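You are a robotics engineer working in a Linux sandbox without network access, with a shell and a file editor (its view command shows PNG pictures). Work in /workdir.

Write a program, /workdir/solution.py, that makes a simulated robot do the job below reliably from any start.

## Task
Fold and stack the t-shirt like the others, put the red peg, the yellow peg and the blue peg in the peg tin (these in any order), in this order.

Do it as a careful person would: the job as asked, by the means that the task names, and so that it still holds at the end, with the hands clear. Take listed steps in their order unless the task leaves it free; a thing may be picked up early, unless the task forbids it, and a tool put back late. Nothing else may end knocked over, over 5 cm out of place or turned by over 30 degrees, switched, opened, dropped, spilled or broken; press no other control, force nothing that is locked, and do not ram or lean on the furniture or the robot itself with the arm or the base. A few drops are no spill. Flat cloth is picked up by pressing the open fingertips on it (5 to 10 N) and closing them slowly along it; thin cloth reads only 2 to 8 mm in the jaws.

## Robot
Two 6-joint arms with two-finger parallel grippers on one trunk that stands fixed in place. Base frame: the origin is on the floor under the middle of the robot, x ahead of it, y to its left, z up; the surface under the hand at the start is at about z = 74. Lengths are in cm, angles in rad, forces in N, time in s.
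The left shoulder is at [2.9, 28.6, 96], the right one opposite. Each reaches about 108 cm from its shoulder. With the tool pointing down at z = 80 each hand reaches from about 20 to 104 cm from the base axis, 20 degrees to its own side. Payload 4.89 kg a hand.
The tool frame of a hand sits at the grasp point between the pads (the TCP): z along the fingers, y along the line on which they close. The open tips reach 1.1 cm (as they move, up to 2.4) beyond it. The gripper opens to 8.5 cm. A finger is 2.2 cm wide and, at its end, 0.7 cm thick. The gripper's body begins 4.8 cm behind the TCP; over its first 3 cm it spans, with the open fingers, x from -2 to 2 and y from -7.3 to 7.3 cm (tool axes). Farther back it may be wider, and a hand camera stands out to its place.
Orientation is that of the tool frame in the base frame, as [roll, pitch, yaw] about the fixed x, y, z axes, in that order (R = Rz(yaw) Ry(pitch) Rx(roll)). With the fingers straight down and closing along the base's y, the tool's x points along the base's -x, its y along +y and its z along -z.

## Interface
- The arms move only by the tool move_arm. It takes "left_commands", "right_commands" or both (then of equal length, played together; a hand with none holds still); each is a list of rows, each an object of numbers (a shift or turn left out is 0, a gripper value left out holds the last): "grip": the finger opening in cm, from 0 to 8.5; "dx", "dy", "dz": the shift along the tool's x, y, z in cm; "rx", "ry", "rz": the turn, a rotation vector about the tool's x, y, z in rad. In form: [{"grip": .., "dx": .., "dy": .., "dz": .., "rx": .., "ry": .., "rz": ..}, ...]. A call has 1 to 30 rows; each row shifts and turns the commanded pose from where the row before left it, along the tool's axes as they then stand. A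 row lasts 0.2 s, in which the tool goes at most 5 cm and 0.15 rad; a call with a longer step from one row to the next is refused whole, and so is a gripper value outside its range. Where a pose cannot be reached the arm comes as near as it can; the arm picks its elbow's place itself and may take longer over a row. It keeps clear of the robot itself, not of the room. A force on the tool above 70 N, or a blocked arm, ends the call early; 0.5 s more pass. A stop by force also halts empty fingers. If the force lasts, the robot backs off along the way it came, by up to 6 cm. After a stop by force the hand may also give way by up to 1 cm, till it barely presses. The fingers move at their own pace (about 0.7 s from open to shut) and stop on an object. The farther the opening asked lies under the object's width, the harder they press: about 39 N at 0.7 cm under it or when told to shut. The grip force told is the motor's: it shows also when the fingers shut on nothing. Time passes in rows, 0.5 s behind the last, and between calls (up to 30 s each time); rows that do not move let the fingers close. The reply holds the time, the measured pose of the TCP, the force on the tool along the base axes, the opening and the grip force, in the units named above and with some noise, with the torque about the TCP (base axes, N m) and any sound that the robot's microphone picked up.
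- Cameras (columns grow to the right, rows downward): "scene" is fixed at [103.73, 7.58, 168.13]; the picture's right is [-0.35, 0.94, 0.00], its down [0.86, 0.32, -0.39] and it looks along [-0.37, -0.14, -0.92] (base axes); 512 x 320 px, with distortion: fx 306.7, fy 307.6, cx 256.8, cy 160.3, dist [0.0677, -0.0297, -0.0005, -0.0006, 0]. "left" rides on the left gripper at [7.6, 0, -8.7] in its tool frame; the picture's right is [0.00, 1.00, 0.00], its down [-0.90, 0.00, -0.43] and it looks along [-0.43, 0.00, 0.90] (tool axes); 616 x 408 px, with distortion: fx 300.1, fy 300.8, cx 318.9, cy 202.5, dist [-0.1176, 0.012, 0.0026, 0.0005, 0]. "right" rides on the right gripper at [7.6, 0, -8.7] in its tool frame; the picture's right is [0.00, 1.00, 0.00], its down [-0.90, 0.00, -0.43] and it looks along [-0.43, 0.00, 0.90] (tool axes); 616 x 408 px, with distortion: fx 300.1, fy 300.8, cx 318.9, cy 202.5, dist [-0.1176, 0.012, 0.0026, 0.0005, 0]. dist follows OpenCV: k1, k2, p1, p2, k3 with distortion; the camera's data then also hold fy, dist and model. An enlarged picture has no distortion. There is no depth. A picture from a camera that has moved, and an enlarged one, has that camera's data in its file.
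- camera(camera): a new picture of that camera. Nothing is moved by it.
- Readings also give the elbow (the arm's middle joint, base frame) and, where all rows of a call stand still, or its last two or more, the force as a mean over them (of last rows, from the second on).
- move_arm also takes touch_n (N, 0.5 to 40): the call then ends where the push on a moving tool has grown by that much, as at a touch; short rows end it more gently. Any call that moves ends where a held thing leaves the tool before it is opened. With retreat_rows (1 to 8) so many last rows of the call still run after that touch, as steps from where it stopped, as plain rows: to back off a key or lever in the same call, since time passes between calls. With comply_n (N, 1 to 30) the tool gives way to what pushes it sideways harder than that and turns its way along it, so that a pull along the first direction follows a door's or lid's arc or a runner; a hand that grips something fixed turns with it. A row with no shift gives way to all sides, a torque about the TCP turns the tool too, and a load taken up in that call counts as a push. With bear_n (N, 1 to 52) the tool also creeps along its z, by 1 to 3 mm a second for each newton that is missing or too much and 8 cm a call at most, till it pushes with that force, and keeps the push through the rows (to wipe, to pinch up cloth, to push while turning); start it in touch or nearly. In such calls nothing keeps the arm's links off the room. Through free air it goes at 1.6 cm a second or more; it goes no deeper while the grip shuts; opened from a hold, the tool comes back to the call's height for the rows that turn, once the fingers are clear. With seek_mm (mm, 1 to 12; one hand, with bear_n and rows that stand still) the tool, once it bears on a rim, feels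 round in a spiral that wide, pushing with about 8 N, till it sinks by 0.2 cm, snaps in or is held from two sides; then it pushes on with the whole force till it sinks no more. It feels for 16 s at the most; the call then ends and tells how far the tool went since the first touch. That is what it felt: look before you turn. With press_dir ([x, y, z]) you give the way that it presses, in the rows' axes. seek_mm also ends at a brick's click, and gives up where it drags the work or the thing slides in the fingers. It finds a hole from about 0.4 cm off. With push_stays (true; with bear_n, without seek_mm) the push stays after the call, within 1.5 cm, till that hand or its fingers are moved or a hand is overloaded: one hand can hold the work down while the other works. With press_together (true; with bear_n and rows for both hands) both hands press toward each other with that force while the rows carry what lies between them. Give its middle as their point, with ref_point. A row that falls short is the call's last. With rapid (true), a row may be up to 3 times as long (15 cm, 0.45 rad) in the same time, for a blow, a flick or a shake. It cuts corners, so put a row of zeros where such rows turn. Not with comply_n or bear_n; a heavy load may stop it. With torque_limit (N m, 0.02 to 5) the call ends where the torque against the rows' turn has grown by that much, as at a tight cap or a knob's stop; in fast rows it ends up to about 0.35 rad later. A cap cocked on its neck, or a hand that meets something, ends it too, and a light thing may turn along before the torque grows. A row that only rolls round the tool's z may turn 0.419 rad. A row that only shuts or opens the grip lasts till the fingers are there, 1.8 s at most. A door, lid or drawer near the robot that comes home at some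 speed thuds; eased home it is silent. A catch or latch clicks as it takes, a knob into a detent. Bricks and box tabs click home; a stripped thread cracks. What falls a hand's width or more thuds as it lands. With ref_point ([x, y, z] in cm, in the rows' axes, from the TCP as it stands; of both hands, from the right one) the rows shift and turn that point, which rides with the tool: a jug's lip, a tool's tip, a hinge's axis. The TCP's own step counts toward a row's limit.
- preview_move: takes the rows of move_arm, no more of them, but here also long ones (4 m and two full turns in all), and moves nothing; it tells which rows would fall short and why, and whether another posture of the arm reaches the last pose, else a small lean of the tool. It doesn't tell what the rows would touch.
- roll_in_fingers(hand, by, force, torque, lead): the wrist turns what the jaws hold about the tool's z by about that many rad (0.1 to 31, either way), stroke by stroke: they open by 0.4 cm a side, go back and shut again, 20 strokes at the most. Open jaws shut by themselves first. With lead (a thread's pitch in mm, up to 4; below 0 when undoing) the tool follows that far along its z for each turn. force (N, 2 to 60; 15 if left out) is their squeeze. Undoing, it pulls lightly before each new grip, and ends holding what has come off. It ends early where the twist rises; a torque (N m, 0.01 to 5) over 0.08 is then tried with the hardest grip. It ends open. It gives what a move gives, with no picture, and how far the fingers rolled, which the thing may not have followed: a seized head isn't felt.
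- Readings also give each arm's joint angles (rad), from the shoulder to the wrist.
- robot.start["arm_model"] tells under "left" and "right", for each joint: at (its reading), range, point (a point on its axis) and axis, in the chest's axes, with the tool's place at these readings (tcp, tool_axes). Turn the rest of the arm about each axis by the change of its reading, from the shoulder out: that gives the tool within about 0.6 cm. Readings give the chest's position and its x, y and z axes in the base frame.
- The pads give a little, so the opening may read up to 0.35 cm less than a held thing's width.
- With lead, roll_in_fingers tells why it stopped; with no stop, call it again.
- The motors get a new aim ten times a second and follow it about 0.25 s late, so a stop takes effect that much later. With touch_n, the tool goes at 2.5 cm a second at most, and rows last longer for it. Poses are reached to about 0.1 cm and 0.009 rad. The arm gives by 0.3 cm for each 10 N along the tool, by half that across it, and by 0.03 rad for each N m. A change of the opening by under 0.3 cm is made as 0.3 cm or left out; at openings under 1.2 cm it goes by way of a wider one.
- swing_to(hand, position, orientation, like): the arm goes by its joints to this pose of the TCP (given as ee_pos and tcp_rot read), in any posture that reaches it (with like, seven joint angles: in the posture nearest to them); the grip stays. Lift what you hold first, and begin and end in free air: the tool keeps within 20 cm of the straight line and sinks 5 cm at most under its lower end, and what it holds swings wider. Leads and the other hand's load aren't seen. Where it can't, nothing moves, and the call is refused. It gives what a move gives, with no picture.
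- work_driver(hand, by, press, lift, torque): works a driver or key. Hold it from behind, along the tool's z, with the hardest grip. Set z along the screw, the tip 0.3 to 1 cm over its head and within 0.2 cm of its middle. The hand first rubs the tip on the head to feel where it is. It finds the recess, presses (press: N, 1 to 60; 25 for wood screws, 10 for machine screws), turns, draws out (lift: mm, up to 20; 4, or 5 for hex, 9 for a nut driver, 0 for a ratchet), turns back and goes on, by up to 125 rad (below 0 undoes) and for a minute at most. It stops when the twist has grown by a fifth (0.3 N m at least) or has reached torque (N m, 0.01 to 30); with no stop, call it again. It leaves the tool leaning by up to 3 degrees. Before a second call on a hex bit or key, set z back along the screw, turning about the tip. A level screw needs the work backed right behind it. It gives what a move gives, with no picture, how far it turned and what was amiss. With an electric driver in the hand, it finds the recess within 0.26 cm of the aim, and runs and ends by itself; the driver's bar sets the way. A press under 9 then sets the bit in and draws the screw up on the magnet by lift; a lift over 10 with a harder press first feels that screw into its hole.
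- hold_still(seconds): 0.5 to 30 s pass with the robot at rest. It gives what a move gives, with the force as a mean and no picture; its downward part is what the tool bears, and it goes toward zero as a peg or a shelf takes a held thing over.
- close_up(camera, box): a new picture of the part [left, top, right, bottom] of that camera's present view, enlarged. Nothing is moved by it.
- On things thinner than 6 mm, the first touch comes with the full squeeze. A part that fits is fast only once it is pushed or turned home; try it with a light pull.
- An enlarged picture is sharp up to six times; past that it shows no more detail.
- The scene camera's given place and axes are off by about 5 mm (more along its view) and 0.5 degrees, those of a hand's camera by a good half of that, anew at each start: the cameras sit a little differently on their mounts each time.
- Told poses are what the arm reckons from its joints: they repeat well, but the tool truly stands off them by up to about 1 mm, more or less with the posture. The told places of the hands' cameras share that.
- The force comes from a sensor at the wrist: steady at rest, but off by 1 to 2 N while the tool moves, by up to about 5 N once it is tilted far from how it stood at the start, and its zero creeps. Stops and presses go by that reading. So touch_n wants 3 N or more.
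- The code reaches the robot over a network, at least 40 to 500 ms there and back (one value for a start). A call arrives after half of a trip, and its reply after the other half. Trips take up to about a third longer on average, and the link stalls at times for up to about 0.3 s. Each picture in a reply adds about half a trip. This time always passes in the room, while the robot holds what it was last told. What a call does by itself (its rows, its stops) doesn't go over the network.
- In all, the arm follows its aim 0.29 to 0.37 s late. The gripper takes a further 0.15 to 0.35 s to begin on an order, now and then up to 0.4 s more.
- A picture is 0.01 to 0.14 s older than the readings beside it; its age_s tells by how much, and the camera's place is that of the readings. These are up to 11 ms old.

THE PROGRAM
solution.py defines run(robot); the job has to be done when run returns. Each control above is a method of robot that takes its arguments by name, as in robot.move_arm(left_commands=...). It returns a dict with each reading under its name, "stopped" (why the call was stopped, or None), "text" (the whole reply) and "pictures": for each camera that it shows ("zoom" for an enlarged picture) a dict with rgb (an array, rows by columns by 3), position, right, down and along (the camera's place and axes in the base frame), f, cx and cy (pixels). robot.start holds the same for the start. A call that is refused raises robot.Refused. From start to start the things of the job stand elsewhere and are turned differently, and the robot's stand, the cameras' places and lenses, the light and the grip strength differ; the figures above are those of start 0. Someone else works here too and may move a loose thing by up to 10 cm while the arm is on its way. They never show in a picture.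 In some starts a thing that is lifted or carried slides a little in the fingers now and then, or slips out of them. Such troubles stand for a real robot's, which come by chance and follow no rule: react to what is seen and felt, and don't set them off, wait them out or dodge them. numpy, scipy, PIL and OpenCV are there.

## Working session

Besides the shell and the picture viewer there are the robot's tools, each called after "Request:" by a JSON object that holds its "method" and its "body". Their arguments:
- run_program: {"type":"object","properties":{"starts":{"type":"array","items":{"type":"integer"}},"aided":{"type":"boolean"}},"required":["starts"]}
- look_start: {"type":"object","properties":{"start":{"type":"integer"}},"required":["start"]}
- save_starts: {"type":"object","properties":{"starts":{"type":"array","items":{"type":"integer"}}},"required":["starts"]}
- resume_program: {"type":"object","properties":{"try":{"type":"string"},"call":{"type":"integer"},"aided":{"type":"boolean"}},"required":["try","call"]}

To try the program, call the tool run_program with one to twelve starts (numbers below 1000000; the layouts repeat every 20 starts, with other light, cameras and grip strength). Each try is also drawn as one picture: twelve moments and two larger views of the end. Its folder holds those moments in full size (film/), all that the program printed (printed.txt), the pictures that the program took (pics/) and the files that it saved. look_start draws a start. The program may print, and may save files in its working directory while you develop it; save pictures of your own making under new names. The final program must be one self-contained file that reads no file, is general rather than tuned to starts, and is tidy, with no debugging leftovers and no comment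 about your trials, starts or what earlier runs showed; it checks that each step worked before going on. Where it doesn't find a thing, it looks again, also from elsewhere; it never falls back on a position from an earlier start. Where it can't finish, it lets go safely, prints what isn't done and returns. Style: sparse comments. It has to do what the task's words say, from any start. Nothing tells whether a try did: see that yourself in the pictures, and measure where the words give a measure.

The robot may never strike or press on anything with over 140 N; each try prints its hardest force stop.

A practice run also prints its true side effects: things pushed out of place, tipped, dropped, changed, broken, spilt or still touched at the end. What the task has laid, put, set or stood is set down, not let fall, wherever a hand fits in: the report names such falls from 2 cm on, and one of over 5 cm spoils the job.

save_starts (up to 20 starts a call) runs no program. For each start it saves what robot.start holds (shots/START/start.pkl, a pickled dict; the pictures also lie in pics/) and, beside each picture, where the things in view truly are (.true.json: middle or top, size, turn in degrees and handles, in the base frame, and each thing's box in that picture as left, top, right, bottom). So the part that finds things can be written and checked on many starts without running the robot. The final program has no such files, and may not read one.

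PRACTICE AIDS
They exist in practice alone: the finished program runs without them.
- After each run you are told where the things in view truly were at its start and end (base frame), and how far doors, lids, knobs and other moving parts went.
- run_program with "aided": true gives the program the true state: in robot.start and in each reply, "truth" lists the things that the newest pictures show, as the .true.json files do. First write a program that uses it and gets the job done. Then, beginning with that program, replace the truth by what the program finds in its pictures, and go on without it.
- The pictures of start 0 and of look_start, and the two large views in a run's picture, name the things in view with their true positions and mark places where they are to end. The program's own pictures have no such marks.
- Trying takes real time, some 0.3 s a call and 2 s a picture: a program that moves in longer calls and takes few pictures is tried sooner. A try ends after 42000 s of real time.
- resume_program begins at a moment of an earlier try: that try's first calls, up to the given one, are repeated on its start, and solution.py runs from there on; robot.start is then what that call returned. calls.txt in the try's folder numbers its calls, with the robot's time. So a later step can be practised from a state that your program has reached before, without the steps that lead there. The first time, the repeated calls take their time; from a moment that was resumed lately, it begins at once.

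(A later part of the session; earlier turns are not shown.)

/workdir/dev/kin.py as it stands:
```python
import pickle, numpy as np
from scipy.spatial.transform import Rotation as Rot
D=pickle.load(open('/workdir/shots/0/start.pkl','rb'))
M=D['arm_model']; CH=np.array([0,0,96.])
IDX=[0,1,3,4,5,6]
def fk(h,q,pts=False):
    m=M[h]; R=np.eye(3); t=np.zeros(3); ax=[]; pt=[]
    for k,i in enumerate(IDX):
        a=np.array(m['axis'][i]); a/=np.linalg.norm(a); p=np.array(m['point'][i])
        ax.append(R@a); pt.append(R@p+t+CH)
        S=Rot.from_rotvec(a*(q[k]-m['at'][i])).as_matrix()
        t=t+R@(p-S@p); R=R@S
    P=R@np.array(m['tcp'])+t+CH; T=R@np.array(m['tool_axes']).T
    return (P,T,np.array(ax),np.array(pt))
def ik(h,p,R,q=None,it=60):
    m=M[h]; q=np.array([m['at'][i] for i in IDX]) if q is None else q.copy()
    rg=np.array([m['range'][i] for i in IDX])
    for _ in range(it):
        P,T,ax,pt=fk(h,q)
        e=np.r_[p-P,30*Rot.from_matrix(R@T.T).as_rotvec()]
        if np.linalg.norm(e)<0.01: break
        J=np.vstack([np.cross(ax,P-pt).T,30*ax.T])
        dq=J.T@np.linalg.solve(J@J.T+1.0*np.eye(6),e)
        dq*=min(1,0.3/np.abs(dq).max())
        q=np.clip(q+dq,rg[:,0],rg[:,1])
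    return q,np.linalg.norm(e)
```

View /workdir/v/ortho.png

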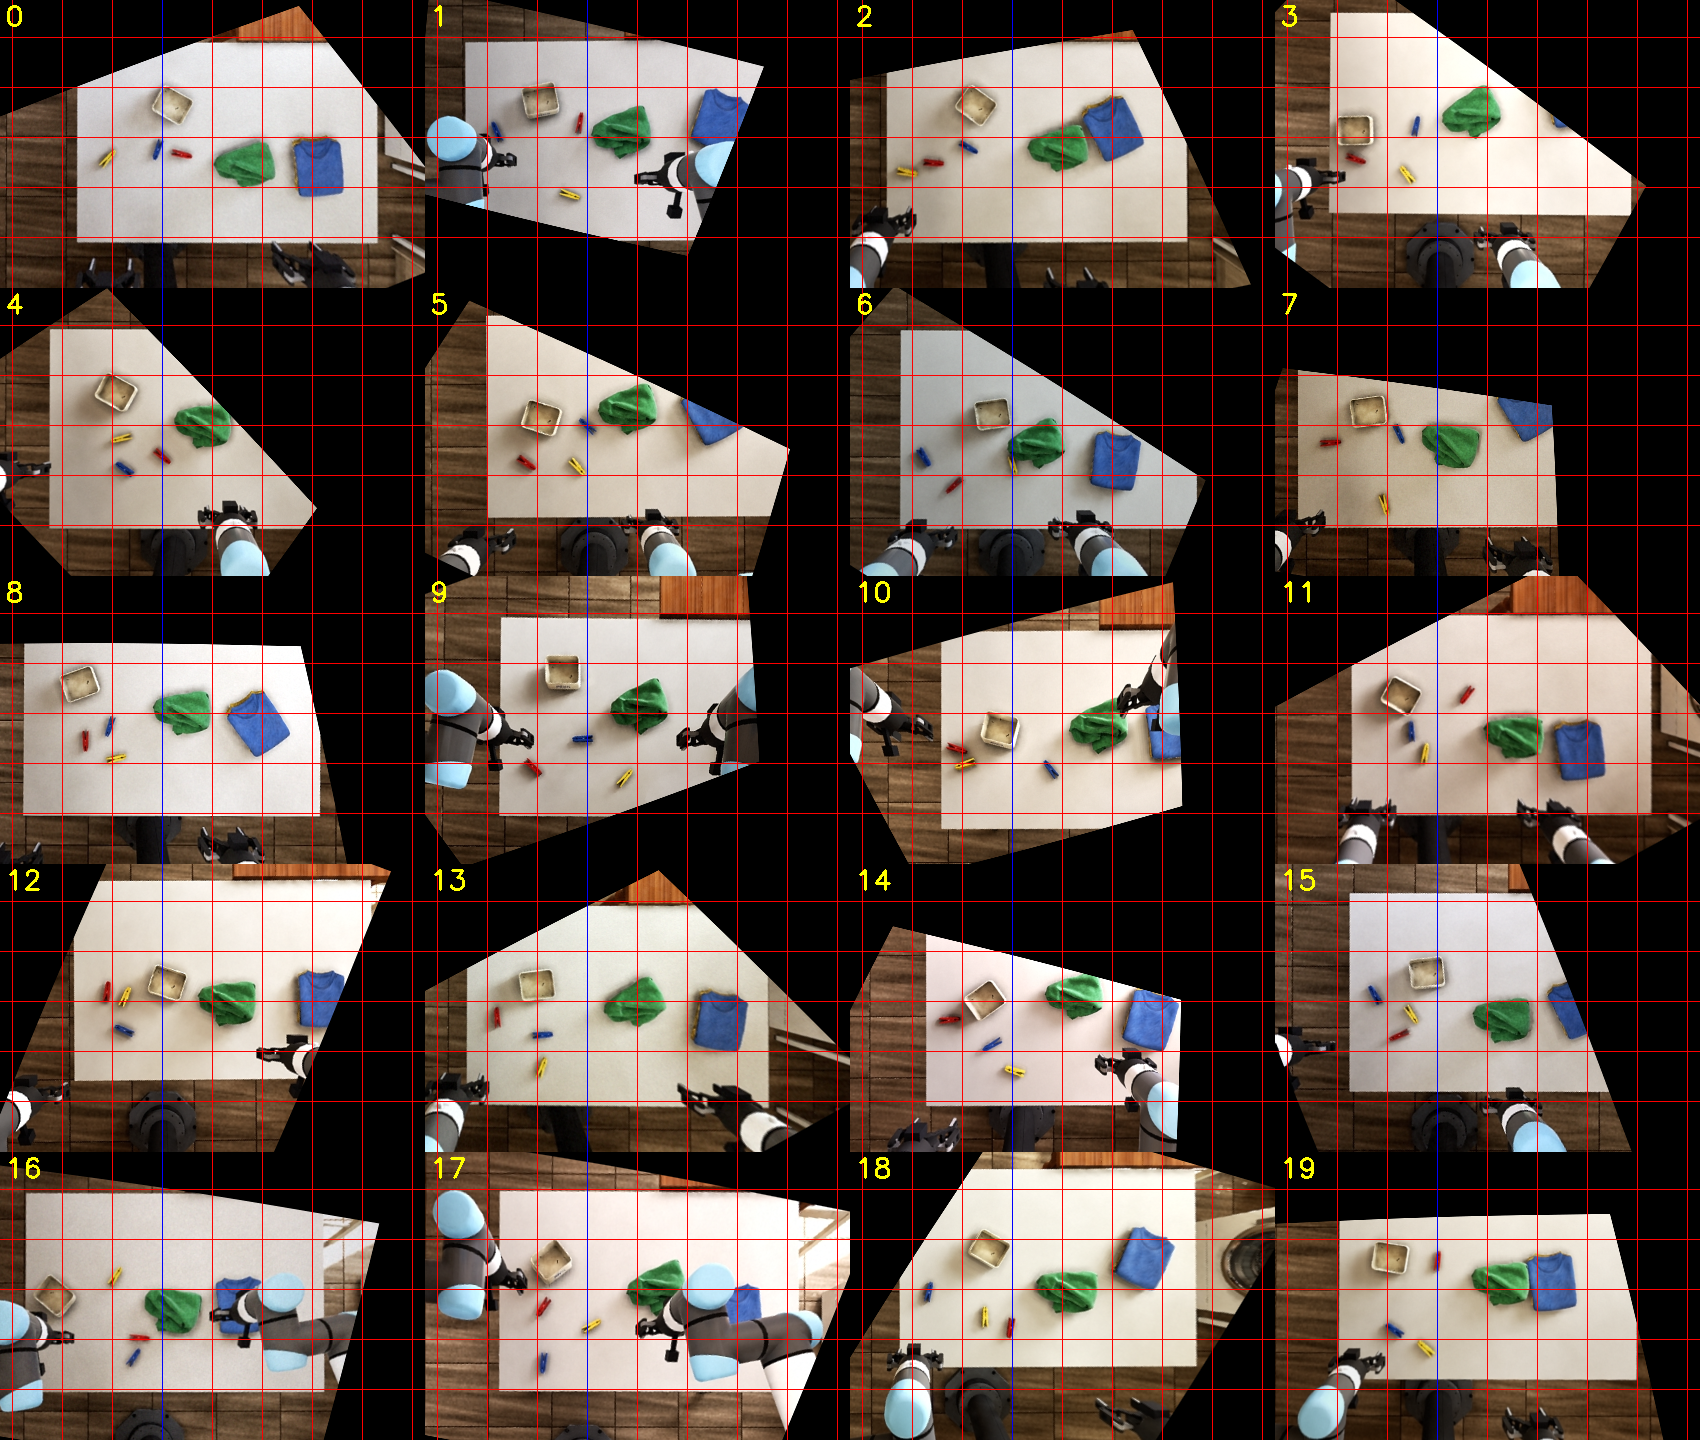

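Request:
{"method": "run_program", "body": {"starts": [0,1,2,3,4,5,6,7,8,9,10,11], "aided": true}}

```text
start 0: the program ran to its end; ended at 19 s after 25 calls; force stops 0; side effects: none; picture: runs/004_start0/film.png
truly, at the start (base frame, cm): green t-shirt middle [72.2, -33.0, 77.0], its own corners (two of the hem, then the upper outer ends) [[68.6, -32.3, 74.1], [68.8, -26.4, 74.2], [67.4, -30.3, 76.3], [75.6, -32.5, 74.1]], the middle of its top edge [74.8, -26.2, 74.3], 21% lying open; red peg middle [75.1, -6.9, 74.8], turned 78.0 degrees; tin top [94.8, -2.8, 74.4], turned -119.0 degrees; yellow peg middle [73.4, 22.4, 74.8], turned 138.0 degrees; blue peg middle [76.9, 2.7, 74.8], turned -19.0 degrees
truly, at the end (base frame, cm): green t-shirt middle [72.2, -33.0, 77.0], its own corners (two of the hem, then the upper outer ends) [[68.6, -32.3, 74.1], [68.8, -26.4, 74.2], [67.4, -30.3, 76.3], [75.6, -32.5, 74.1]], the middle of its top edge [74.8, -26.2, 74.3], 21% lying open; red peg middle [75.1, -6.9, 74.8], turned 78.0 degrees; tin top [94.8, -2.8, 74.4], turned -119.0 degrees; yellow peg middle [73.4, 22.4, 74.8], turned 138.0 degrees; blue peg middle [76.9, 2.7, 74.8], turned -19.0 degrees; peg tin middle [94.8, -2.8, 76.2], turned -119.0 degrees; folded blue t-shirt middle [70.9, -59.2, 77.1], turned -85.0 degrees
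WALL0 1798668593.161592
  t=1.5 real=3.7 n=4 stop=None l:[ 60.04  24.02 122.1 ] e=0.11 gap=8.53 F=[-0.6 -0.7 -0.4] r:[ 60.   -40.   122.04] e=0.04 gap=8.53 F=[ 1.   0.6 -0.8] []
  look right real=1.7
  look left real=1.5
  look scene real=0.9
TRUTH [{"name": "green t-shirt", "centre": [72.2, -33.0, 77.0], "corners": [[73.6, -20.2, 75.8], [61.5, -31.2, 74.2], [67.2, -41.5, 77.5], [81.0, -37.8, 78.9]], "top_z": 81.8, "own_corners": [[68.6, -32.3, 74.1], [68.8, -26.4, 74.2], [67.4, -30.3, 76.3], [75.6, -32.5, 74.1]], "lies_open": 0.21, "neck": [74.8, -26.2, 74.3]}, {"name": "red peg", "centre": [75.1, -6.9, 74.8], "size": [8.0, 2.1, 1.6], "yaw": 78.0, "tilt": 0, "foot_top_z": [74.0, 75.6]}, {"name": "tin", "top": [94.8, -2.8, 74.4], "size": [12.4, 10.4], "yaw": -119.0}, {"name": "yellow peg", "centre": [73.4, 22.4, 74.8], "size": [8.0, 2.1, 1.6], "yaw": 138.0, "tilt": 0, "foot_top_z": [74.0, 75.6]}, {"name": "blue peg", "centre": [76.9, 2.7, 74.8], "size": [8.0, 2.1, 1.6], "yaw": -19.0, "tilt": 0, "foot_top_z": [74.0, 75.6]}]
[ 56.19581806 -33.          93.36150662]
  t=4.0 real=5.6 n=7 stop=None r:[ 56.24 -33.07  93.31] e=0.10 gap=8.53 F=[ 2.6  1.7 -1.8] []
  look right real=2.6
[ 62.03298841 -46.62582911  93.5375178 ]
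  t=6.4 real=5.9 n=7 stop=None r:[ 62.05 -46.59  93.54] e=0.04 gap=8.53 F=[ 3.  -0.4 -0.2] []
  look right real=2.3
[ 72.2        -49.09693521  95.15064513]
  t=8.6 real=7.8 n=6 stop=None r:[ 72.19 -49.07  95.15] e=0.03 gap=8.53 F=[ 1.1 -1.4  0.5] []
  look right real=2.8
[ 88.66333446 -43.45204697  91.43158253]
  t=11.7 real=10.2 n=15 stop=None r:[ 82.16 -45.64  92.81] e=7.00 gap=8.53 F=[-0.3 -1.5  2.5] []
  look right real=1.6
[ 77.41131996 -33.         104.19019184]
  t=13.8 real=7.3 n=6 stop=None r:[ 77.46 -33.05 104.2 ] e=0.07 gap=8.53 F=[-0.1 -1.2  0.2] []
  look right real=2.0
[ 72.2        -16.90306479  95.15064513]
  t=17.2 real=8.0 n=13 stop=None r:[ 72.14 -16.85  95.3 ] e=0.17 gap=8.53 F=[0.  0.6 0.4] []
  look right real=1.8
[ 62.03298841 -19.37417089  93.5375178 ]
  t=19.2 real=4.8 n=6 stop=None r:[ 61.95 -19.38  93.55] e=0.08 gap=8.53 F=[ 2.2  2.3 -1.8] []
  look right real=1.9
WALL1 1798668674.2676277

start 1: the program ran to its end; ended at 3 s after 4 calls; force stops 0; side effects: none; picture: runs/004_start1/film.png
truly, at the start (base frame, cm): green t-shirt middle [82.7, -13.8, 77.0], its own corners (two of the hem, then the upper outer ends) [[79.1, -13.0, 74.1], [79.5, -7.1, 74.2], [78.0, -11.0, 76.3], [86.1, -13.5, 74.1]], the middle of its top edge [85.4, -7.2, 74.3], 21% lying open; red peg middle [86.4, 4.2, 74.8], turned 170.0 degrees; tin top [94.6, 19.6, 74.4], turned -79.0 degrees; yellow peg middle [57.9, 8.3, 74.8], turned 70.0 degrees; blue peg middle [83.1, 37.1, 74.8], turned -158.0 degrees; peg tin middle [94.6, 19.6, 76.2], turned -79.0 degrees
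truly, at the end (base frame, cm): green t-shirt middle [82.7, -13.8, 77.0], its own corners (two of the hem, then the upper outer ends) [[79.1, -13.0, 74.1], [79.5, -7.1, 74.2], [78.0, -11.0, 76.3], [86.1, -13.5, 74.1]], the middle of its top edge [85.4, -7.2, 74.3], 21% lying open; red peg middle [86.4, 4.2, 74.8], turned 170.0 degrees; tin top [94.6, 19.6, 74.4], turned -79.0 degrees; yellow peg middle [57.9, 8.3, 74.8], turned 70.0 degrees; blue peg middle [83.1, 37.1, 74.8], turned -158.0 degrees
WALL0 1798668657.8239424
  t=2.2 real=5.7 n=7 stop=None l:[ 60.03  24.02 122.  ] e=0.04 gap=8.53 F=[-0.1 -1.5  0. ] r:[ 60.04 -40.09 121.99] e=0.10 gap=8.53 F=[-0.3 -0.3 -0.3] []
  look right real=2.1
  look left real=1.8
  look scene real=1.3
TRUTH [{"name": "green t-shirt", "centre": [82.7, -13.8, 77.0], "corners": [[84.5, -1.1, 75.8], [72.0, -11.7, 74.2], [77.4, -22.2, 77.5], [91.3, -18.9, 79.0]], "top_z": 81.8, "own_corners": [[79.1, -13.0, 74.1], [79.5, -7.1, 74.2], [78.0, -11.0, 76.3], [86.1, -13.5, 74.1]], "lies_open": 0.21, "neck": [85.4, -7.2, 74.3]}, {"name": "red peg", "centre": [86.4, 4.2, 74.8], "size": [8.0, 2.1, 1.6], "yaw": 170.0, "tilt": 0, "foot_top_z": [74.0, 75.6]}, {"name": "tin", "top": [94.6, 19.6, 74.4], "size": [12.4, 10.4], "yaw": -79.0}, {"name": "yellow peg", "centre": [57.9, 8.3, 74.8], "size": [8.0, 2.1, 1.6], "yaw": 70.0, "tilt": 0, "foot_top_z": [74.0, 75.6]}, {"name": "blue peg", "centre": [83.1, 37.1, 74.8], "size": [8.0, 2.1, 1.6], "yaw": -158.0, "tilt": 0, "foot_top_z": [74.0, 75.6]}]
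WALL1 1798668668.705828

start 2: the program ran to its end; ended at 3 s after 4 calls; force stops 0; side effects: none; picture: runs/004_start2/film.png
truly, at the start (base frame, cm): green t-shirt middle [78.3, -19.5, 77.0], its own corners (two of the hem, then the upper outer ends) [[74.7, -18.7, 74.1], [75.0, -12.8, 74.2], [73.6, -16.8, 76.3], [81.7, -19.1, 74.1]], the middle of its top edge [81.0, -12.8, 74.3], 21% lying open; red peg middle [71.5, 31.1, 74.8], turned 85.0 degrees; tin top [94.5, 14.5, 74.4], turned -126.0 degrees; yellow peg middle [67.8, 41.4, 74.8], turned 78.0 degrees; blue peg middle [77.5, 17.3, 74.8], turned 61.0 degrees
truly, at the end (base frame, cm): green t-shirt middle [78.3, -19.5, 77.0], its own corners (two of the hem, then the upper outer ends) [[74.7, -18.7, 74.1], [75.0, -12.8, 74.2], [73.6, -16.8, 76.3], [81.7, -19.1, 74.1]], the middle of its top edge [81.0, -12.8, 74.3], 21% lying open; red peg middle [71.5, 31.1, 74.8], turned 85.0 degrees; tin top [94.5, 14.5, 74.4], turned -126.0 degrees; yellow peg middle [67.8, 41.4, 74.8], turned 78.0 degrees; blue peg middle [77.5, 17.3, 74.8], turned 61.0 degrees
WALL0 1798668595.8518944
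  t=2.4 real=6.8 n=8 stop=None l:[ 59.97  23.99 122.  ] e=0.03 gap=8.53 F=[ 0.6 -0.1 -0.2] r:[ 60.   -40.03 121.95] e=0.06 gap=8.53 F=[-0.1  0.8 -0.3] []
  look right real=2.2
  look left real=2.3
  look scene real=2.0
TRUTH [{"name": "green t-shirt", "centre": [78.3, -19.5, 77.0], "corners": [[80.0, -6.7, 75.8], [67.6, -17.6, 74.2], [73.1, -28.0, 77.5], [87.0, -24.5, 78.9]], "top_z": 81.8, "own_corners": [[74.7, -18.7, 74.1], [75.0, -12.8, 74.2], [73.6, -16.8, 76.3], [81.7, -19.1, 74.1]], "lies_open": 0.21, "neck": [81.0, -12.8, 74.3]}, {"name": "red peg", "centre": [71.5, 31.1, 74.8], "size": [8.0, 2.1, 1.6], "yaw": 85.0, "tilt": 0, "foot_top_z": [74.0, 75.6]}, {"name": "tin", "top": [94.5, 14.5, 74.4], "size": [12.4, 10.4], "yaw": -126.0}, {"name": "yellow peg", "centre": [67.8, 41.4, 74.8], "size": [8.0, 2.1, 1.6], "yaw": 78.0, "tilt": 0, "foot_top_z": [74.0, 75.6]}, {"name": "blue peg", "centre": [77.5, 17.3, 74.8], "size": [8.0, 2.1, 1.6], "yaw": 61.0, "tilt": 0, "foot_top_z": [74.0, 75.6]}]
WALL1 1798668609.1453636

start 3: the program ran to its end; ended at 4 s after 4 calls; force stops 0; side effects: none; picture: runs/004_start3/film.png
truly, at the start (base frame, cm): green t-shirt middle [90.2, -12.9, 77.0], its own corners (two of the hem, then the upper outer ends) [[86.6, -13.0, 74.1], [85.5, -7.2, 74.2], [85.0, -11.3, 76.3], [93.5, -11.8, 74.1]], the middle of its top edge [91.3, -5.8, 74.3], 21% lying open; red peg middle [71.1, 34.0, 74.8], turned 71.0 degrees; tin top [82.3, 33.8, 74.4], turned -88.0 degrees; yellow peg middle [65.1, 13.7, 74.8], turned -141.0 degrees; blue peg middle [84.3, 10.2, 74.8], turned 168.0 degrees; peg tin middle [82.3, 33.8, 76.2], turned -88.0 degrees
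truly, at the end (base frame, cm): green t-shirt middle [90.2, -12.9, 77.0], its own corners (two of the hem, then the upper outer ends) [[86.6, -13.0, 74.1], [85.5, -7.2, 74.2], [85.0, -11.3, 76.3], [93.5, -11.8, 74.1]], the middle of its top edge [91.3, -5.8, 74.3], 21% lying open; red peg middle [71.1, 34.0, 74.8], turned 71.0 degrees; tin top [82.3, 33.8, 74.4], turned -88.0 degrees; yellow peg middle [65.1, 13.7, 74.8], turned -141.0 degrees; blue peg middle [84.3, 10.2, 74.8], turned 168.0 degrees
WALL0 1798668588.9616776
  t=2.2 real=6.9 n=7 stop=None l:[ 60.03  24.05 121.98] e=0.06 gap=8.53 F=[-0.2 -0.1 -0.2] r:[ 59.92 -39.96 122.01] e=0.09 gap=8.53 F=[ 0.1 -0.1 -1. ] []
  look right real=2.2
  look left real=2.0
  look scene real=2.2
TRUTH [{"name": "green t-shirt", "centre": [90.2, -12.9, 77.0], "corners": [[89.0, -0.1, 75.8], [79.4, -13.5, 74.2], [87.2, -22.4, 77.5], [99.8, -15.8, 79.0]], "top_z": 81.8, "own_corners": [[86.6, -13.0, 74.1], [85.5, -7.2, 74.2], [85.0, -11.3, 76.3], [93.5, -11.8, 74.1]], "lies_open": 0.21, "neck": [91.3, -5.8, 74.3]}, {"name": "red peg", "centre": [71.1, 34.0, 74.8], "size": [8.0, 2.1, 1.6], "yaw": 71.0, "tilt": 0, "foot_top_z": [74.0, 75.6]}, {"name": "tin", "top": [82.3, 33.8, 74.4], "size": [12.4, 10.4], "yaw": -88.0}, {"name": "yellow peg", "centre": [65.1, 13.7, 74.8], "size": [8.0, 2.1, 1.6], "yaw": -141.0, "tilt": 0, "foot_top_z": [74.0, 75.6]}, {"name": "blue peg", "centre": [84.3, 10.2, 74.8], "size": [8.0, 2.1, 1.6], "yaw": 168.0, "tilt": 0, "foot_top_z": [74.0, 75.6]}]
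WALL1 1798668602.171596

start 4: the program ran to its end; ended at 4 s after 4 calls; force stops 0; side effects: none; picture: runs/004_start4/film.png
truly, at the start (base frame, cm): green t-shirt middle [81.6, -18.6, 77.0], its own corners (two of the hem, then the upper outer ends) [[78.3, -17.0, 74.1], [80.0, -11.3, 74.2], [77.7, -14.8, 76.3], [85.0, -19.0, 74.1]], the middle of its top edge [85.8, -12.7, 74.3], 21% lying open; red peg middle [68.6, -0.5, 74.8], turned 50.0 degrees; tin top [93.9, 17.3, 74.4], turned -119.0 degrees; yellow peg middle [75.8, 15.8, 74.8], turned -76.0 degrees; blue peg middle [63.7, 14.6, 74.8], turned -126.0 degrees; peg tin middle [93.9, 17.3, 76.2], turned -119.0 degrees
truly, at the end (base frame, cm): green t-shirt middle [81.6, -18.6, 77.0], its own corners (two of the hem, then the upper outer ends) [[78.3, -17.0, 74.1], [80.0, -11.3, 74.2], [77.7, -14.8, 76.3], [85.0, -19.0, 74.1]], the middle of its top edge [85.8, -12.7, 74.3], 21% lying open; red peg middle [68.6, -0.5, 74.8], turned 50.0 degrees; tin top [93.9, 17.3, 74.4], turned -119.0 degrees; yellow peg middle [75.8, 15.8, 74.8], turned -76.0 degrees; blue peg middle [63.7, 14.6, 74.8], turned -126.0 degrees
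WALL0 1798668593.8779452
  t=2.1 real=6.6 n=6 stop=None l:[ 59.97  23.99 122.03] e=0.04 gap=8.51 F=[ 0.3 -0.7 -0.3] r:[ 59.94 -40.04 121.99] e=0.07 gap=8.51 F=[-0.5  0.   0. ] []
  look right real=3.0
  look left real=2.7
  look scene real=3.5
TRUTH [{"name": "green t-shirt", "centre": [81.6, -18.6, 77.0], "corners": [[86.3, -6.6, 75.8], [71.7, -14.2, 74.2], [74.6, -25.6, 77.5], [88.9, -25.4, 78.9]], "top_z": 81.8, "own_corners": [[78.3, -17.0, 74.1], [80.0, -11.3, 74.2], [77.7, -14.8, 76.3], [85.0, -19.0, 74.1]], "lies_open": 0.21, "neck": [85.8, -12.7, 74.3]}, {"name": "red peg", "centre": [68.6, -0.5, 74.8], "size": [8.0, 2.1, 1.6], "yaw": 50.0, "tilt": 0, "foot_top_z": [74.0, 75.6]}, {"name": "tin", "top": [93.9, 17.3, 74.4], "size": [12.4, 10.4], "yaw": -119.0}, {"name": "yellow peg", "centre": [75.8, 15.8, 74.8], "size": [8.0, 2.1, 1.6], "yaw": -76.0, "tilt": 0, "foot_top_z": [74.0, 75.6]}, {"name": "blue peg", "centre": [63.7, 14.6, 74.8], "size": [8.0, 2.1, 1.6], "yaw": -126.0, "tilt": 0, "foot_top_z": [74.0, 75.6]}]
WALL1 1798668609.7415178

start 5: the program ran to its end; ended at 4 s after 4 calls; force stops 0; side effects: none; picture: runs/004_start5/film.png
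truly, at the start (base frame, cm): green t-shirt middle [87.6, -17.6, 77.0], its own corners (two of the hem, then the upper outer ends) [[84.0, -16.8, 74.1], [84.3, -10.9, 74.2], [82.9, -14.8, 76.3], [91.0, -17.3, 74.1]], the middle of its top edge [90.3, -10.9, 74.3], 21% lying open; red peg middle [66.1, 23.8, 74.8], turned 55.0 degrees; tin top [83.6, 17.5, 74.4], turned -108.0 degrees; yellow peg middle [64.6, 3.9, 74.8], turned 43.0 degrees; blue peg middle [80.5, 0.1, 74.8], turned -133.0 degrees
truly, at the end (base frame, cm): green t-shirt middle [87.6, -17.6, 77.0], its own corners (two of the hem, then the upper outer ends) [[84.0, -16.8, 74.1], [84.3, -10.9, 74.2], [82.9, -14.8, 76.3], [91.0, -17.3, 74.1]], the middle of its top edge [90.3, -10.9, 74.3], 21% lying open; red peg middle [66.1, 23.8, 74.8], turned 55.0 degrees; tin top [83.6, 17.5, 74.4], turned -108.0 degrees; yellow peg middle [64.6, 3.9, 74.8], turned 43.0 degrees; blue peg middle [80.5, 0.1, 74.8], turned -133.0 degrees
WALL0 1798668656.1893997
  t=2.3 real=6.4 n=7 stop=None l:[ 59.99  24.01 122.02] e=0.02 gap=8.5 F=[-0.2 -0.4 -0.1] r:[ 59.96 -40.01 121.98] e=0.05 gap=8.5 F=[-0.2 -0.5 -0.1] []
  look right real=2.5
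  look left real=2.5
  look scene real=2.3
TRUTH [{"name": "green t-shirt", "centre": [87.6, -17.6, 77.0], "corners": [[89.3, -4.9, 75.8], [76.9, -15.6, 74.2], [82.3, -26.1, 77.5], [96.2, -22.6, 79.0]], "top_z": 81.8, "own_corners": [[84.0, -16.8, 74.1], [84.3, -10.9, 74.2], [82.9, -14.8, 76.3], [91.0, -17.3, 74.1]], "lies_open": 0.21, "neck": [90.3, -10.9, 74.3]}, {"name": "red peg", "centre": [66.1, 23.8, 74.8], "size": [8.0, 2.1, 1.6], "yaw": 55.0, "tilt": 0, "foot_top_z": [74.0, 75.6]}, {"name": "tin", "top": [83.6, 17.5, 74.4], "size": [12.4, 10.4], "yaw": -108.0}, {"name": "yellow peg", "centre": [64.6, 3.9, 74.8], "size": [8.0, 2.1, 1.6], "yaw": 43.0, "tilt": 0, "foot_top_z": [74.0, 75.6]}, {"name": "blue peg", "centre": [80.5, 0.1, 74.8], "size": [8.0, 2.1, 1.6], "yaw": -133.0, "tilt": 0, "foot_top_z": [74.0, 75.6]}]
WALL1 1798668669.934799

start 6: the program ran to its end; ended at 3 s after 4 calls; force stops 0; side effects: none; picture: runs/004_start6/film.png
truly, at the start (base frame, cm): green t-shirt middle [74.6, -11.4, 77.0], its own corners (two of the hem, then the upper outer ends) [[70.9, -11.1, 74.1], [70.4, -5.3, 74.2], [69.5, -9.3, 76.3], [77.9, -10.5, 74.1]], the middle of its top edge [76.3, -4.3, 74.3], 21% lying open; red peg middle [57.2, 23.0, 74.8], turned -47.0 degrees; tin top [85.3, 7.6, 74.4], turned -82.0 degrees; yellow peg middle [65.1, -0.4, 74.8], turned 16.0 degrees; blue peg middle [68.4, 35.0, 74.8], turned 32.0 degrees; folded blue t-shirt middle [67.3, -40.4, 77.1], turned -99.0 degrees; folded yellow t-shirt middle [68.2, -41.9, 75.0], turned -102.0 degrees
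truly, at the end (base frame, cm): green t-shirt middle [74.6, -11.4, 77.0], its own corners (two of the hem, then the upper outer ends) [[70.9, -11.1, 74.1], [70.4, -5.3, 74.2], [69.5, -9.3, 76.3], [77.9, -10.5, 74.1]], the middle of its top edge [76.3, -4.3, 74.3], 21% lying open; red peg middle [57.2, 23.0, 74.8], turned -47.0 degrees; tin top [85.3, 7.6, 74.4], turned -82.0 degrees; yellow peg middle [65.1, -0.4, 74.8], turned 16.0 degrees; blue peg middle [68.4, 35.0, 74.8], turned 32.0 degrees
WALL0 1798668594.7150297
  t=2.2 real=5.9 n=7 stop=None l:[ 59.98  24.   122.03] e=0.04 gap=8.5 F=[ 0.2 -0.1  0.3] r:[ 59.99 -40.02 122.07] e=0.07 gap=8.5 F=[-0.4  0.2  0.3] []
  look right real=2.2
  look left real=2.4
  look scene real=1.4
TRUTH [{"name": "green t-shirt", "centre": [74.6, -11.4, 77.0], "corners": [[74.5, 1.5, 75.8], [63.7, -11.1, 74.2], [70.7, -20.5, 77.5], [83.9, -15.0, 79.0]], "top_z": 81.8, "own_corners": [[70.9, -11.1, 74.1], [70.4, -5.3, 74.2], [69.5, -9.3, 76.3], [77.9, -10.5, 74.1]], "lies_open": 0.21, "neck": [76.3, -4.3, 74.3]}, {"name": "red peg", "centre": [57.2, 23.0, 74.8], "size": [8.0, 2.1, 1.6], "yaw": -47.0, "tilt": 0, "foot_top_z": [74.0, 75.6]}, {"name": "tin", "top": [85.3, 7.6, 74.4], "size": [12.4, 10.4], "yaw": -82.0}, {"name": "yellow peg", "centre": [65.1, -0.4, 74.8], "size": [8.0, 2.1, 1.6], "yaw": 16.0, "tilt": 0, "foot_top_z": [74.0, 75.6]}, {"name": "blue peg", "centre": [68.4, 35.0, 74.8], "size": [8.0, 2.1, 1.6], "yaw": 32.0, "tilt": 0, "foot_top_z": [74.0, 75.6]}]
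WALL1 1798668606.6027107

start 7: the program ran to its end; ended at 3 s after 4 calls; force stops 0; side effects: none; picture: runs/004_start7/film.png
truly, at the start (base frame, cm): green t-shirt middle [73.2, -7.1, 77.0], its own corners (two of the hem, then the upper outer ends) [[70.4, -4.8, 74.1], [73.4, 0.3, 74.2], [70.3, -2.5, 76.3], [76.4, -8.3, 74.1]], the middle of its top edge [78.7, -2.3, 74.3], 21% lying open; red peg middle [73.7, 41.6, 74.8], turned 94.0 degrees; tin top [86.2, 26.3, 74.4], turned -82.0 degrees; yellow peg middle [49.2, 20.4, 74.8], turned 17.0 degrees; blue peg middle [77.2, 14.6, 74.8], turned 24.0 degrees; peg tin middle [86.2, 26.3, 76.2], turned -82.0 degrees
truly, at the end (base frame, cm): green t-shirt middle [73.2, -7.1, 77.0], its own corners (two of the hem, then the upper outer ends) [[70.4, -4.8, 74.1], [73.4, 0.3, 74.2], [70.3, -2.5, 76.3], [76.4, -8.3, 74.1]], the middle of its top edge [78.7, -2.3, 74.3], 21% lying open; red peg middle [73.7, 41.6, 74.8], turned 94.0 degrees; tin top [86.2, 26.3, 74.4], turned -82.0 degrees; yellow peg middle [49.2, 20.4, 74.8], turned 17.0 degrees; blue peg middle [77.2, 14.6, 74.8], turned 24.0 degrees
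WALL0 1798668654.6813133
  t=2.4 real=6.7 n=7 stop=None l:[ 60.01  23.93 122.04] e=0.08 gap=8.52 F=[-0.3  0.7 -0.7] r:[ 60.01 -40.01 121.97] e=0.03 gap=8.52 F=[ 0.   0.5 -0.6] []
  look right real=2.1
  look left real=2.3
  look scene real=1.5
TRUTH [{"name": "green t-shirt", "centre": [73.2, -7.1, 77.0], "corners": [[64.6, -0.5, 74.2], [64.8, -12.3, 77.5], [78.7, -15.5, 78.9], [80.5, 3.5, 75.8]], "top_z": 81.8, "own_corners": [[70.4, -4.8, 74.1], [73.4, 0.3, 74.2], [70.3, -2.5, 76.3], [76.4, -8.3, 74.1]], "lies_open": 0.21, "neck": [78.7, -2.3, 74.3]}, {"name": "red peg", "centre": [73.7, 41.6, 74.8], "size": [8.0, 2.1, 1.6], "yaw": 94.0, "tilt": 0, "foot_top_z": [74.0, 75.6]}, {"name": "tin", "top": [86.2, 26.3, 74.4], "size": [12.4, 10.4], "yaw": -82.0}, {"name": "yellow peg", "centre": [49.2, 20.4, 74.8], "size": [8.0, 2.1, 1.6], "yaw": 17.0, "tilt": 0, "foot_top_z": [74.0, 75.6]}, {"name": "blue peg", "centre": [77.2, 14.6, 74.8], "size": [8.0, 2.1, 1.6], "yaw": 24.0, "tilt": 0, "foot_top_z": [74.0, 75.6]}]
WALL1 1798668667.1716793

start 8: the program ran to its end; ended at 3 s after 4 calls; force stops 0; side effects: none; picture: runs/004_start8/film.png
truly, at the start (base frame, cm): green t-shirt middle [82.3, -10.5, 77.0], its own corners (two of the hem, then the upper outer ends) [[78.9, -9.1, 74.1], [80.2, -3.4, 74.2], [78.1, -7.0, 76.3], [85.7, -10.7, 74.1]], the middle of its top edge [86.1, -4.3, 74.3], 21% lying open; red peg middle [69.8, 29.8, 74.8], turned 1.0 degrees; tin top [92.7, 31.8, 74.4], turned -70.0 degrees; yellow peg middle [63.0, 17.6, 74.8], turned 104.0 degrees; blue peg middle [75.6, 20.2, 74.8], turned -18.0 degrees
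truly, at the end (base frame, cm): green t-shirt middle [82.3, -10.5, 77.0], its own corners (two of the hem, then the upper outer ends) [[78.9, -9.1, 74.1], [80.2, -3.4, 74.2], [78.1, -7.0, 76.3], [85.7, -10.7, 74.1]], the middle of its top edge [86.1, -4.3, 74.3], 21% lying open; red peg middle [69.8, 29.8, 74.8], turned 1.0 degrees; tin top [92.7, 31.8, 74.4], turned -70.0 degrees; yellow peg middle [63.0, 17.6, 74.8], turned 104.0 degrees; blue peg middle [75.6, 20.2, 74.8], turned -18.0 degrees
WALL0 1798668651.9056845
  t=2.1 real=6.6 n=7 stop=None l:[ 59.99  24.03 122.  ] e=0.03 gap=8.53 F=[-0.1  0.5  0. ] r:[ 59.96 -40.05 122.  ] e=0.06 gap=8.53 F=[-0.1  0.2  0.1] []
  look right real=2.1
  look left real=1.8
  look scene real=1.9
TRUTH [{"name": "green t-shirt", "centre": [82.3, -10.5, 77.0], "corners": [[86.1, 1.8, 75.8], [72.1, -6.8, 74.2], [75.8, -18.0, 77.5], [90.0, -16.8, 79.0]], "top_z": 81.8, "own_corners": [[78.9, -9.1, 74.1], [80.2, -3.4, 74.2], [78.1, -7.0, 76.3], [85.7, -10.7, 74.1]], "lies_open": 0.21, "neck": [86.1, -4.3, 74.3]}, {"name": "red peg", "centre": [69.8, 29.8, 74.8], "size": [8.0, 2.1, 1.6], "yaw": 1.0, "tilt": 0, "foot_top_z": [74.0, 75.6]}, {"name": "tin", "top": [92.7, 31.8, 74.4], "size": [12.4, 10.4], "yaw": -70.0}, {"name": "yellow peg", "centre": [63.0, 17.6, 74.8], "size": [8.0, 2.1, 1.6], "yaw": 104.0, "tilt": 0, "foot_top_z": [74.0, 75.6]}, {"name": "blue peg", "centre": [75.6, 20.2, 74.8], "size": [8.0, 2.1, 1.6], "yaw": -18.0, "tilt": 0, "foot_top_z": [74.0, 75.6]}]
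WALL1 1798668664.2199593

start 9: the program ran to its end; ended at 3 s after 4 calls; force stops 0; side effects: none; picture: runs/004_start9/film.png
truly, at the start (base frame, cm): green t-shirt middle [83.2, -22.7, 77.0], its own corners (two of the hem, then the upper outer ends) [[79.5, -22.2, 74.1], [79.3, -16.3, 74.2], [78.2, -20.3, 76.3], [86.5, -22.0, 74.1]], the middle of its top edge [85.3, -15.8, 74.3], 21% lying open; red peg middle [59.0, 21.0, 74.8], turned 47.0 degrees; tin top [95.8, 9.2, 74.4], turned -90.0 degrees; yellow peg middle [55.0, -15.4, 74.8], turned 140.0 degrees; blue peg middle [70.3, 1.5, 74.8], turned -87.0 degrees
truly, at the end (base frame, cm): green t-shirt middle [83.2, -22.7, 77.0], its own corners (two of the hem, then the upper outer ends) [[79.5, -22.2, 74.1], [79.3, -16.3, 74.2], [78.2, -20.3, 76.3], [86.5, -22.0, 74.1]], the middle of its top edge [85.3, -15.8, 74.3], 21% lying open; red peg middle [59.0, 21.0, 74.8], turned 47.0 degrees; tin top [95.8, 9.2, 74.4], turned -90.0 degrees; yellow peg middle [55.0, -15.4, 74.8], turned 140.0 degrees; blue peg middle [70.3, 1.5, 74.8], turned -87.0 degrees
WALL0 1798668655.7866325
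  t=1.9 real=5.6 n=5 stop=None l:[ 60.03  24.01 122.02] e=0.04 gap=8.52 F=[ 0.4  0.3 -0.3] r:[ 59.96 -39.94 121.98] e=0.07 gap=8.52 F=[-0.2 -0.1 -0.1] []
  look right real=2.4
  look left real=2.3
  look scene real=2.2
TRUTH [{"name": "green t-shirt", "centre": [83.2, -22.7, 77.0], "corners": [[83.7, -9.8, 75.8], [72.3, -21.7, 74.2], [78.8, -31.6, 77.5], [92.2, -26.9, 78.9]], "top_z": 81.8, "own_corners": [[79.5, -22.2, 74.1], [79.3, -16.3, 74.2], [78.2, -20.3, 76.3], [86.5, -22.0, 74.1]], "lies_open": 0.21, "neck": [85.3, -15.8, 74.3]}, {"name": "red peg", "centre": [59.0, 21.0, 74.8], "size": [8.0, 2.1, 1.6], "yaw": 47.0, "tilt": 0, "foot_top_z": [74.0, 75.6]}, {"name": "tin", "top": [95.8, 9.2, 74.4], "size": [12.4, 10.4], "yaw": -90.0}, {"name": "yellow peg", "centre": [55.0, -15.4, 74.8], "size": [8.0, 2.1, 1.6], "yaw": 140.0, "tilt": 0, "foot_top_z": [74.0, 75.6]}, {"name": "blue peg", "centre": [70.3, 1.5, 74.8], "size": [8.0, 2.1, 1.6], "yaw": -87.0, "tilt": 0, "foot_top_z": [74.0, 75.6]}]
WALL1 1798668668.3430967

start 10: the program ran to its end; ended at 2 s after 4 calls; force stops 0; side effects: none; picture: runs/004_start10/film.png
truly, at the start (base frame, cm): green t-shirt middle [75.2, -35.3, 77.0], its own corners (two of the hem, then the upper outer ends) [[71.6, -34.6, 74.1], [71.8, -28.7, 74.2], [70.4, -32.6, 76.3], [78.6, -34.8, 74.1]], the middle of its top edge [77.8, -28.5, 74.3], 21% lying open; red peg middle [66.6, 23.1, 74.8], turned 72.0 degrees; tin top [73.1, 5.4, 74.4], turned -105.0 degrees; yellow peg middle [60.3, 19.9, 74.8], turned -72.0 degrees; blue peg middle [58.3, -14.3, 74.8], turned -143.0 degrees; peg tin middle [73.1, 5.4, 76.2], turned -105.0 degrees; folded blue t-shirt middle [73.1, -61.1, 77.1], turned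 -84.0 degrees; folded yellow t-shirt middle [74.5, -61.4, 75.0], turned -86.0 degrees
truly, at the end (base frame, cm): green t-shirt middle [75.2, -35.3, 77.0], its own corners (two of the hem, then the upper outer ends) [[71.6, -34.6, 74.1], [71.8, -28.7, 74.2], [70.4, -32.6, 76.3], [78.6, -34.8, 74.1]], the middle of its top edge [77.8, -28.5, 74.3], 21% lying open; red peg middle [66.6, 23.1, 74.8], turned 72.0 degrees; tin top [73.1, 5.4, 74.4], turned -105.0 degrees; yellow peg middle [60.3, 19.9, 74.8], turned -72.0 degrees; blue peg middle [58.3, -14.3, 74.8], turned -143.0 degrees
WALL0 1798668594.74896
  t=1.7 real=4.5 n=5 stop=None l:[ 60.05  23.99 121.99] e=0.05 gap=8.53 F=[ 0.1  0.1 -0.6] r:[ 60.05 -40.05 122.04] e=0.08 gap=8.53 F=[-0.2 -0.1 -0.4] []
  look right real=1.7
  look left real=1.7
  look scene real=1.4
TRUTH [{"name": "green t-shirt", "centre": [75.2, -35.3, 77.0], "corners": [[76.7, -22.5, 75.8], [64.5, -33.5, 74.2], [70.2, -43.8, 77.5], [84.0, -40.1, 78.9]], "top_z": 81.8, "own_corners": [[71.6, -34.6, 74.1], [71.8, -28.7, 74.2], [70.4, -32.6, 76.3], [78.6, -34.8, 74.1]], "lies_open": 0.21, "neck": [77.8, -28.5, 74.3]}, {"name": "red peg", "centre": [66.6, 23.1, 74.8], "size": [8.0, 2.1, 1.6], "yaw": 72.0, "tilt": 0, "foot_top_z": [74.0, 75.6]}, {"name": "tin", "top": [73.1, 5.4, 74.4], "size": [12.4, 10.4], "yaw": -105.0}, {"name": "yellow peg", "centre": [60.3, 19.9, 74.8], "size": [8.0, 2.1, 1.6], "yaw": -72.0, "tilt": 0, "foot_top_z": [74.0, 75.6]}, {"name": "blue peg", "centre": [58.3, -14.3, 74.8], "size": [8.0, 2.1, 1.6], "yaw": -143.0, "tilt": 0, "foot_top_z": [74.0, 75.6]}]
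WALL1 1798668604.046468

start 11: the program ran to its end; ended at 3 s after 4 calls; force stops 0; side effects: none; picture: runs/004_start11/film.png
truly, at the start (base frame, cm): green t-shirt middle [72.2, -31.1, 77.0], its own corners (two of the hem, then the upper outer ends) [[68.9, -29.4, 74.1], [70.7, -23.8, 74.2], [68.3, -27.3, 76.3], [75.6, -31.5, 74.1]], the middle of its top edge [76.4, -25.2, 74.3], 21% lying open; red peg middle [87.7, -11.1, 74.8], turned -36.0 degrees; tin top [87.8, 14.9, 74.4], turned -119.0 degrees; yellow peg middle [64.4, 5.5, 74.8], turned 170.0 degrees; blue peg middle [73.3, 10.8, 74.8], turned -177.0 degrees; folded blue t-shirt middle [66.3, -54.4, 77.1], turned -84.0 degrees; peg tin middle [87.8, 14.9, 76.2], turned -119.0 degrees; folded yellow t-shirt middle [67.6, -54.7, 75.0], turned -86.0 degrees
truly, at the end (base frame, cm): green t-shirt middle [72.2, -31.1, 77.0], its own corners (two of the hem, then the upper outer ends) [[68.9, -29.4, 74.1], [70.7, -23.8, 74.2], [68.3, -27.3, 76.3], [75.6, -31.5, 74.1]], the middle of its top edge [76.4, -25.2, 74.3], 21% lying open; red peg middle [87.7, -11.1, 74.8], turned -36.0 degrees; tin top [87.8, 14.9, 74.4], turned -119.0 degrees; yellow peg middle [64.4, 5.5, 74.8], turned 170.0 degrees; blue peg middle [73.3, 10.8, 74.8], turned -177.0 degrees
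WALL0 1798668655.8321378
  t=1.9 real=5.7 n=6 stop=None l:[ 60.01  24.03 121.97] e=0.04 gap=8.51 F=[ 0.5 -0.2 -1. ] r:[ 60.08 -40.07 122.01] e=0.11 gap=8.51 F=[-0.6  0.  -0.5] []
  look right real=2.1
  look left real=2.5
  look scene real=1.5
TRUTH [{"name": "green t-shirt", "centre": [72.2, -31.1, 77.0], "corners": [[77.0, -19.1, 75.8], [62.3, -26.6, 74.2], [65.1, -38.0, 77.5], [79.4, -38.0, 78.9]], "top_z": 81.8, "own_corners": [[68.9, -29.4, 74.1], [70.7, -23.8, 74.2], [68.3, -27.3, 76.3], [75.6, -31.5, 74.1]], "lies_open": 0.21, "neck": [76.4, -25.2, 74.3]}, {"name": "red peg", "centre": [87.7, -11.1, 74.8], "size": [8.0, 2.1, 1.6], "yaw": -36.0, "tilt": 0, "foot_top_z": [74.0, 75.6]}, {"name": "tin", "top": [87.8, 14.9, 74.4], "size": [12.4, 10.4], "yaw": -119.0}, {"name": "yellow peg", "centre": [64.4, 5.5, 74.8], "size": [8.0, 2.1, 1.6], "yaw": 170.0, "tilt": 0, "foot_top_z": [74.0, 75.6]}, {"name": "blue peg", "centre": [73.3, 10.8, 74.8], "size": [8.0, 2.1, 1.6], "yaw": -177.0, "tilt": 0, "foot_top_z": [74.0, 75.6]}]
WALL1 1798668667.658437
```

```bash
cd /workdir
cat > /workdir/dev/mont.py <<'EOF'
import sys,cv2,numpy as np,os
def mont(files,out,cols=3,w=512):
    ims=[]
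    for f in files:
        im=cv2.imread(f); h=int(w*408/616)
        s=min(w/im.shape[1],h/im.shape[0]); im=cv2.resize(im,None,fx=s,fy=s,interpolation=cv2.INTER_AREA if s<1 else cv2.INTER_CUBIC)
        c=np.zeros((h,w,3),np.uint8); c[:im.shape[0],:im.shape[1]]=im[:h,:w]
        p=f.split('/'); t=(p[-3].split('_')[-1] if len(p)>2 and p[-2] in('pics','film') else p[-2].split('_')[-1])+' '+p[-1][:-4]
        cv2.putText(c,t,(4,16),0,0.5,(0,0,0),3); cv2.putText(c,t,(4,16),0,0.5,(0,255,255),1)
        ims.append(c)
    while len(ims)%cols: ims.append(np.zeros_like(ims[0]))
    cv2.imwrite(out,np.vstack([np.hstack(ims[i:i+cols]) for i in range(0,len(ims),cols)]))
if __name__=='__main__':
    mont(sys.argv[4:],sys.argv[1],int(sys.argv[2]),int(sys.argv[3]))
EOF
python3 dev/mont.py v/a.png 3 560 runs/004_start0/pics/*zoom.png runs/004_start0/pics/002_right.png runs/004_start0/pics/003_left.png; head -20 /tmp/load.txt | tr '\n' ' '
```

```text
1798668510 0.18 0.07 0.02 4/132 1329 1798668520 0.30 0.10 0.03 1/128 1338 1798668530 0.40 0.13 0.04 2/128 1341 1798668540 0.56 0.17 0.05 2/128 1344 1798668550 0.62 0.20 0.06 1/128 1347 1798668560 0.60 0.21 0.07 2/128 1350 1798668570 0.51 0.20 0.07 2/127 1353 1798668580 0.43 0.19 0.07 2/127 1356 1798668590 0.36 0.19 0.07 1/132 1368 1798668600 0.47 0.21 0.08 1/152 1411 
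```

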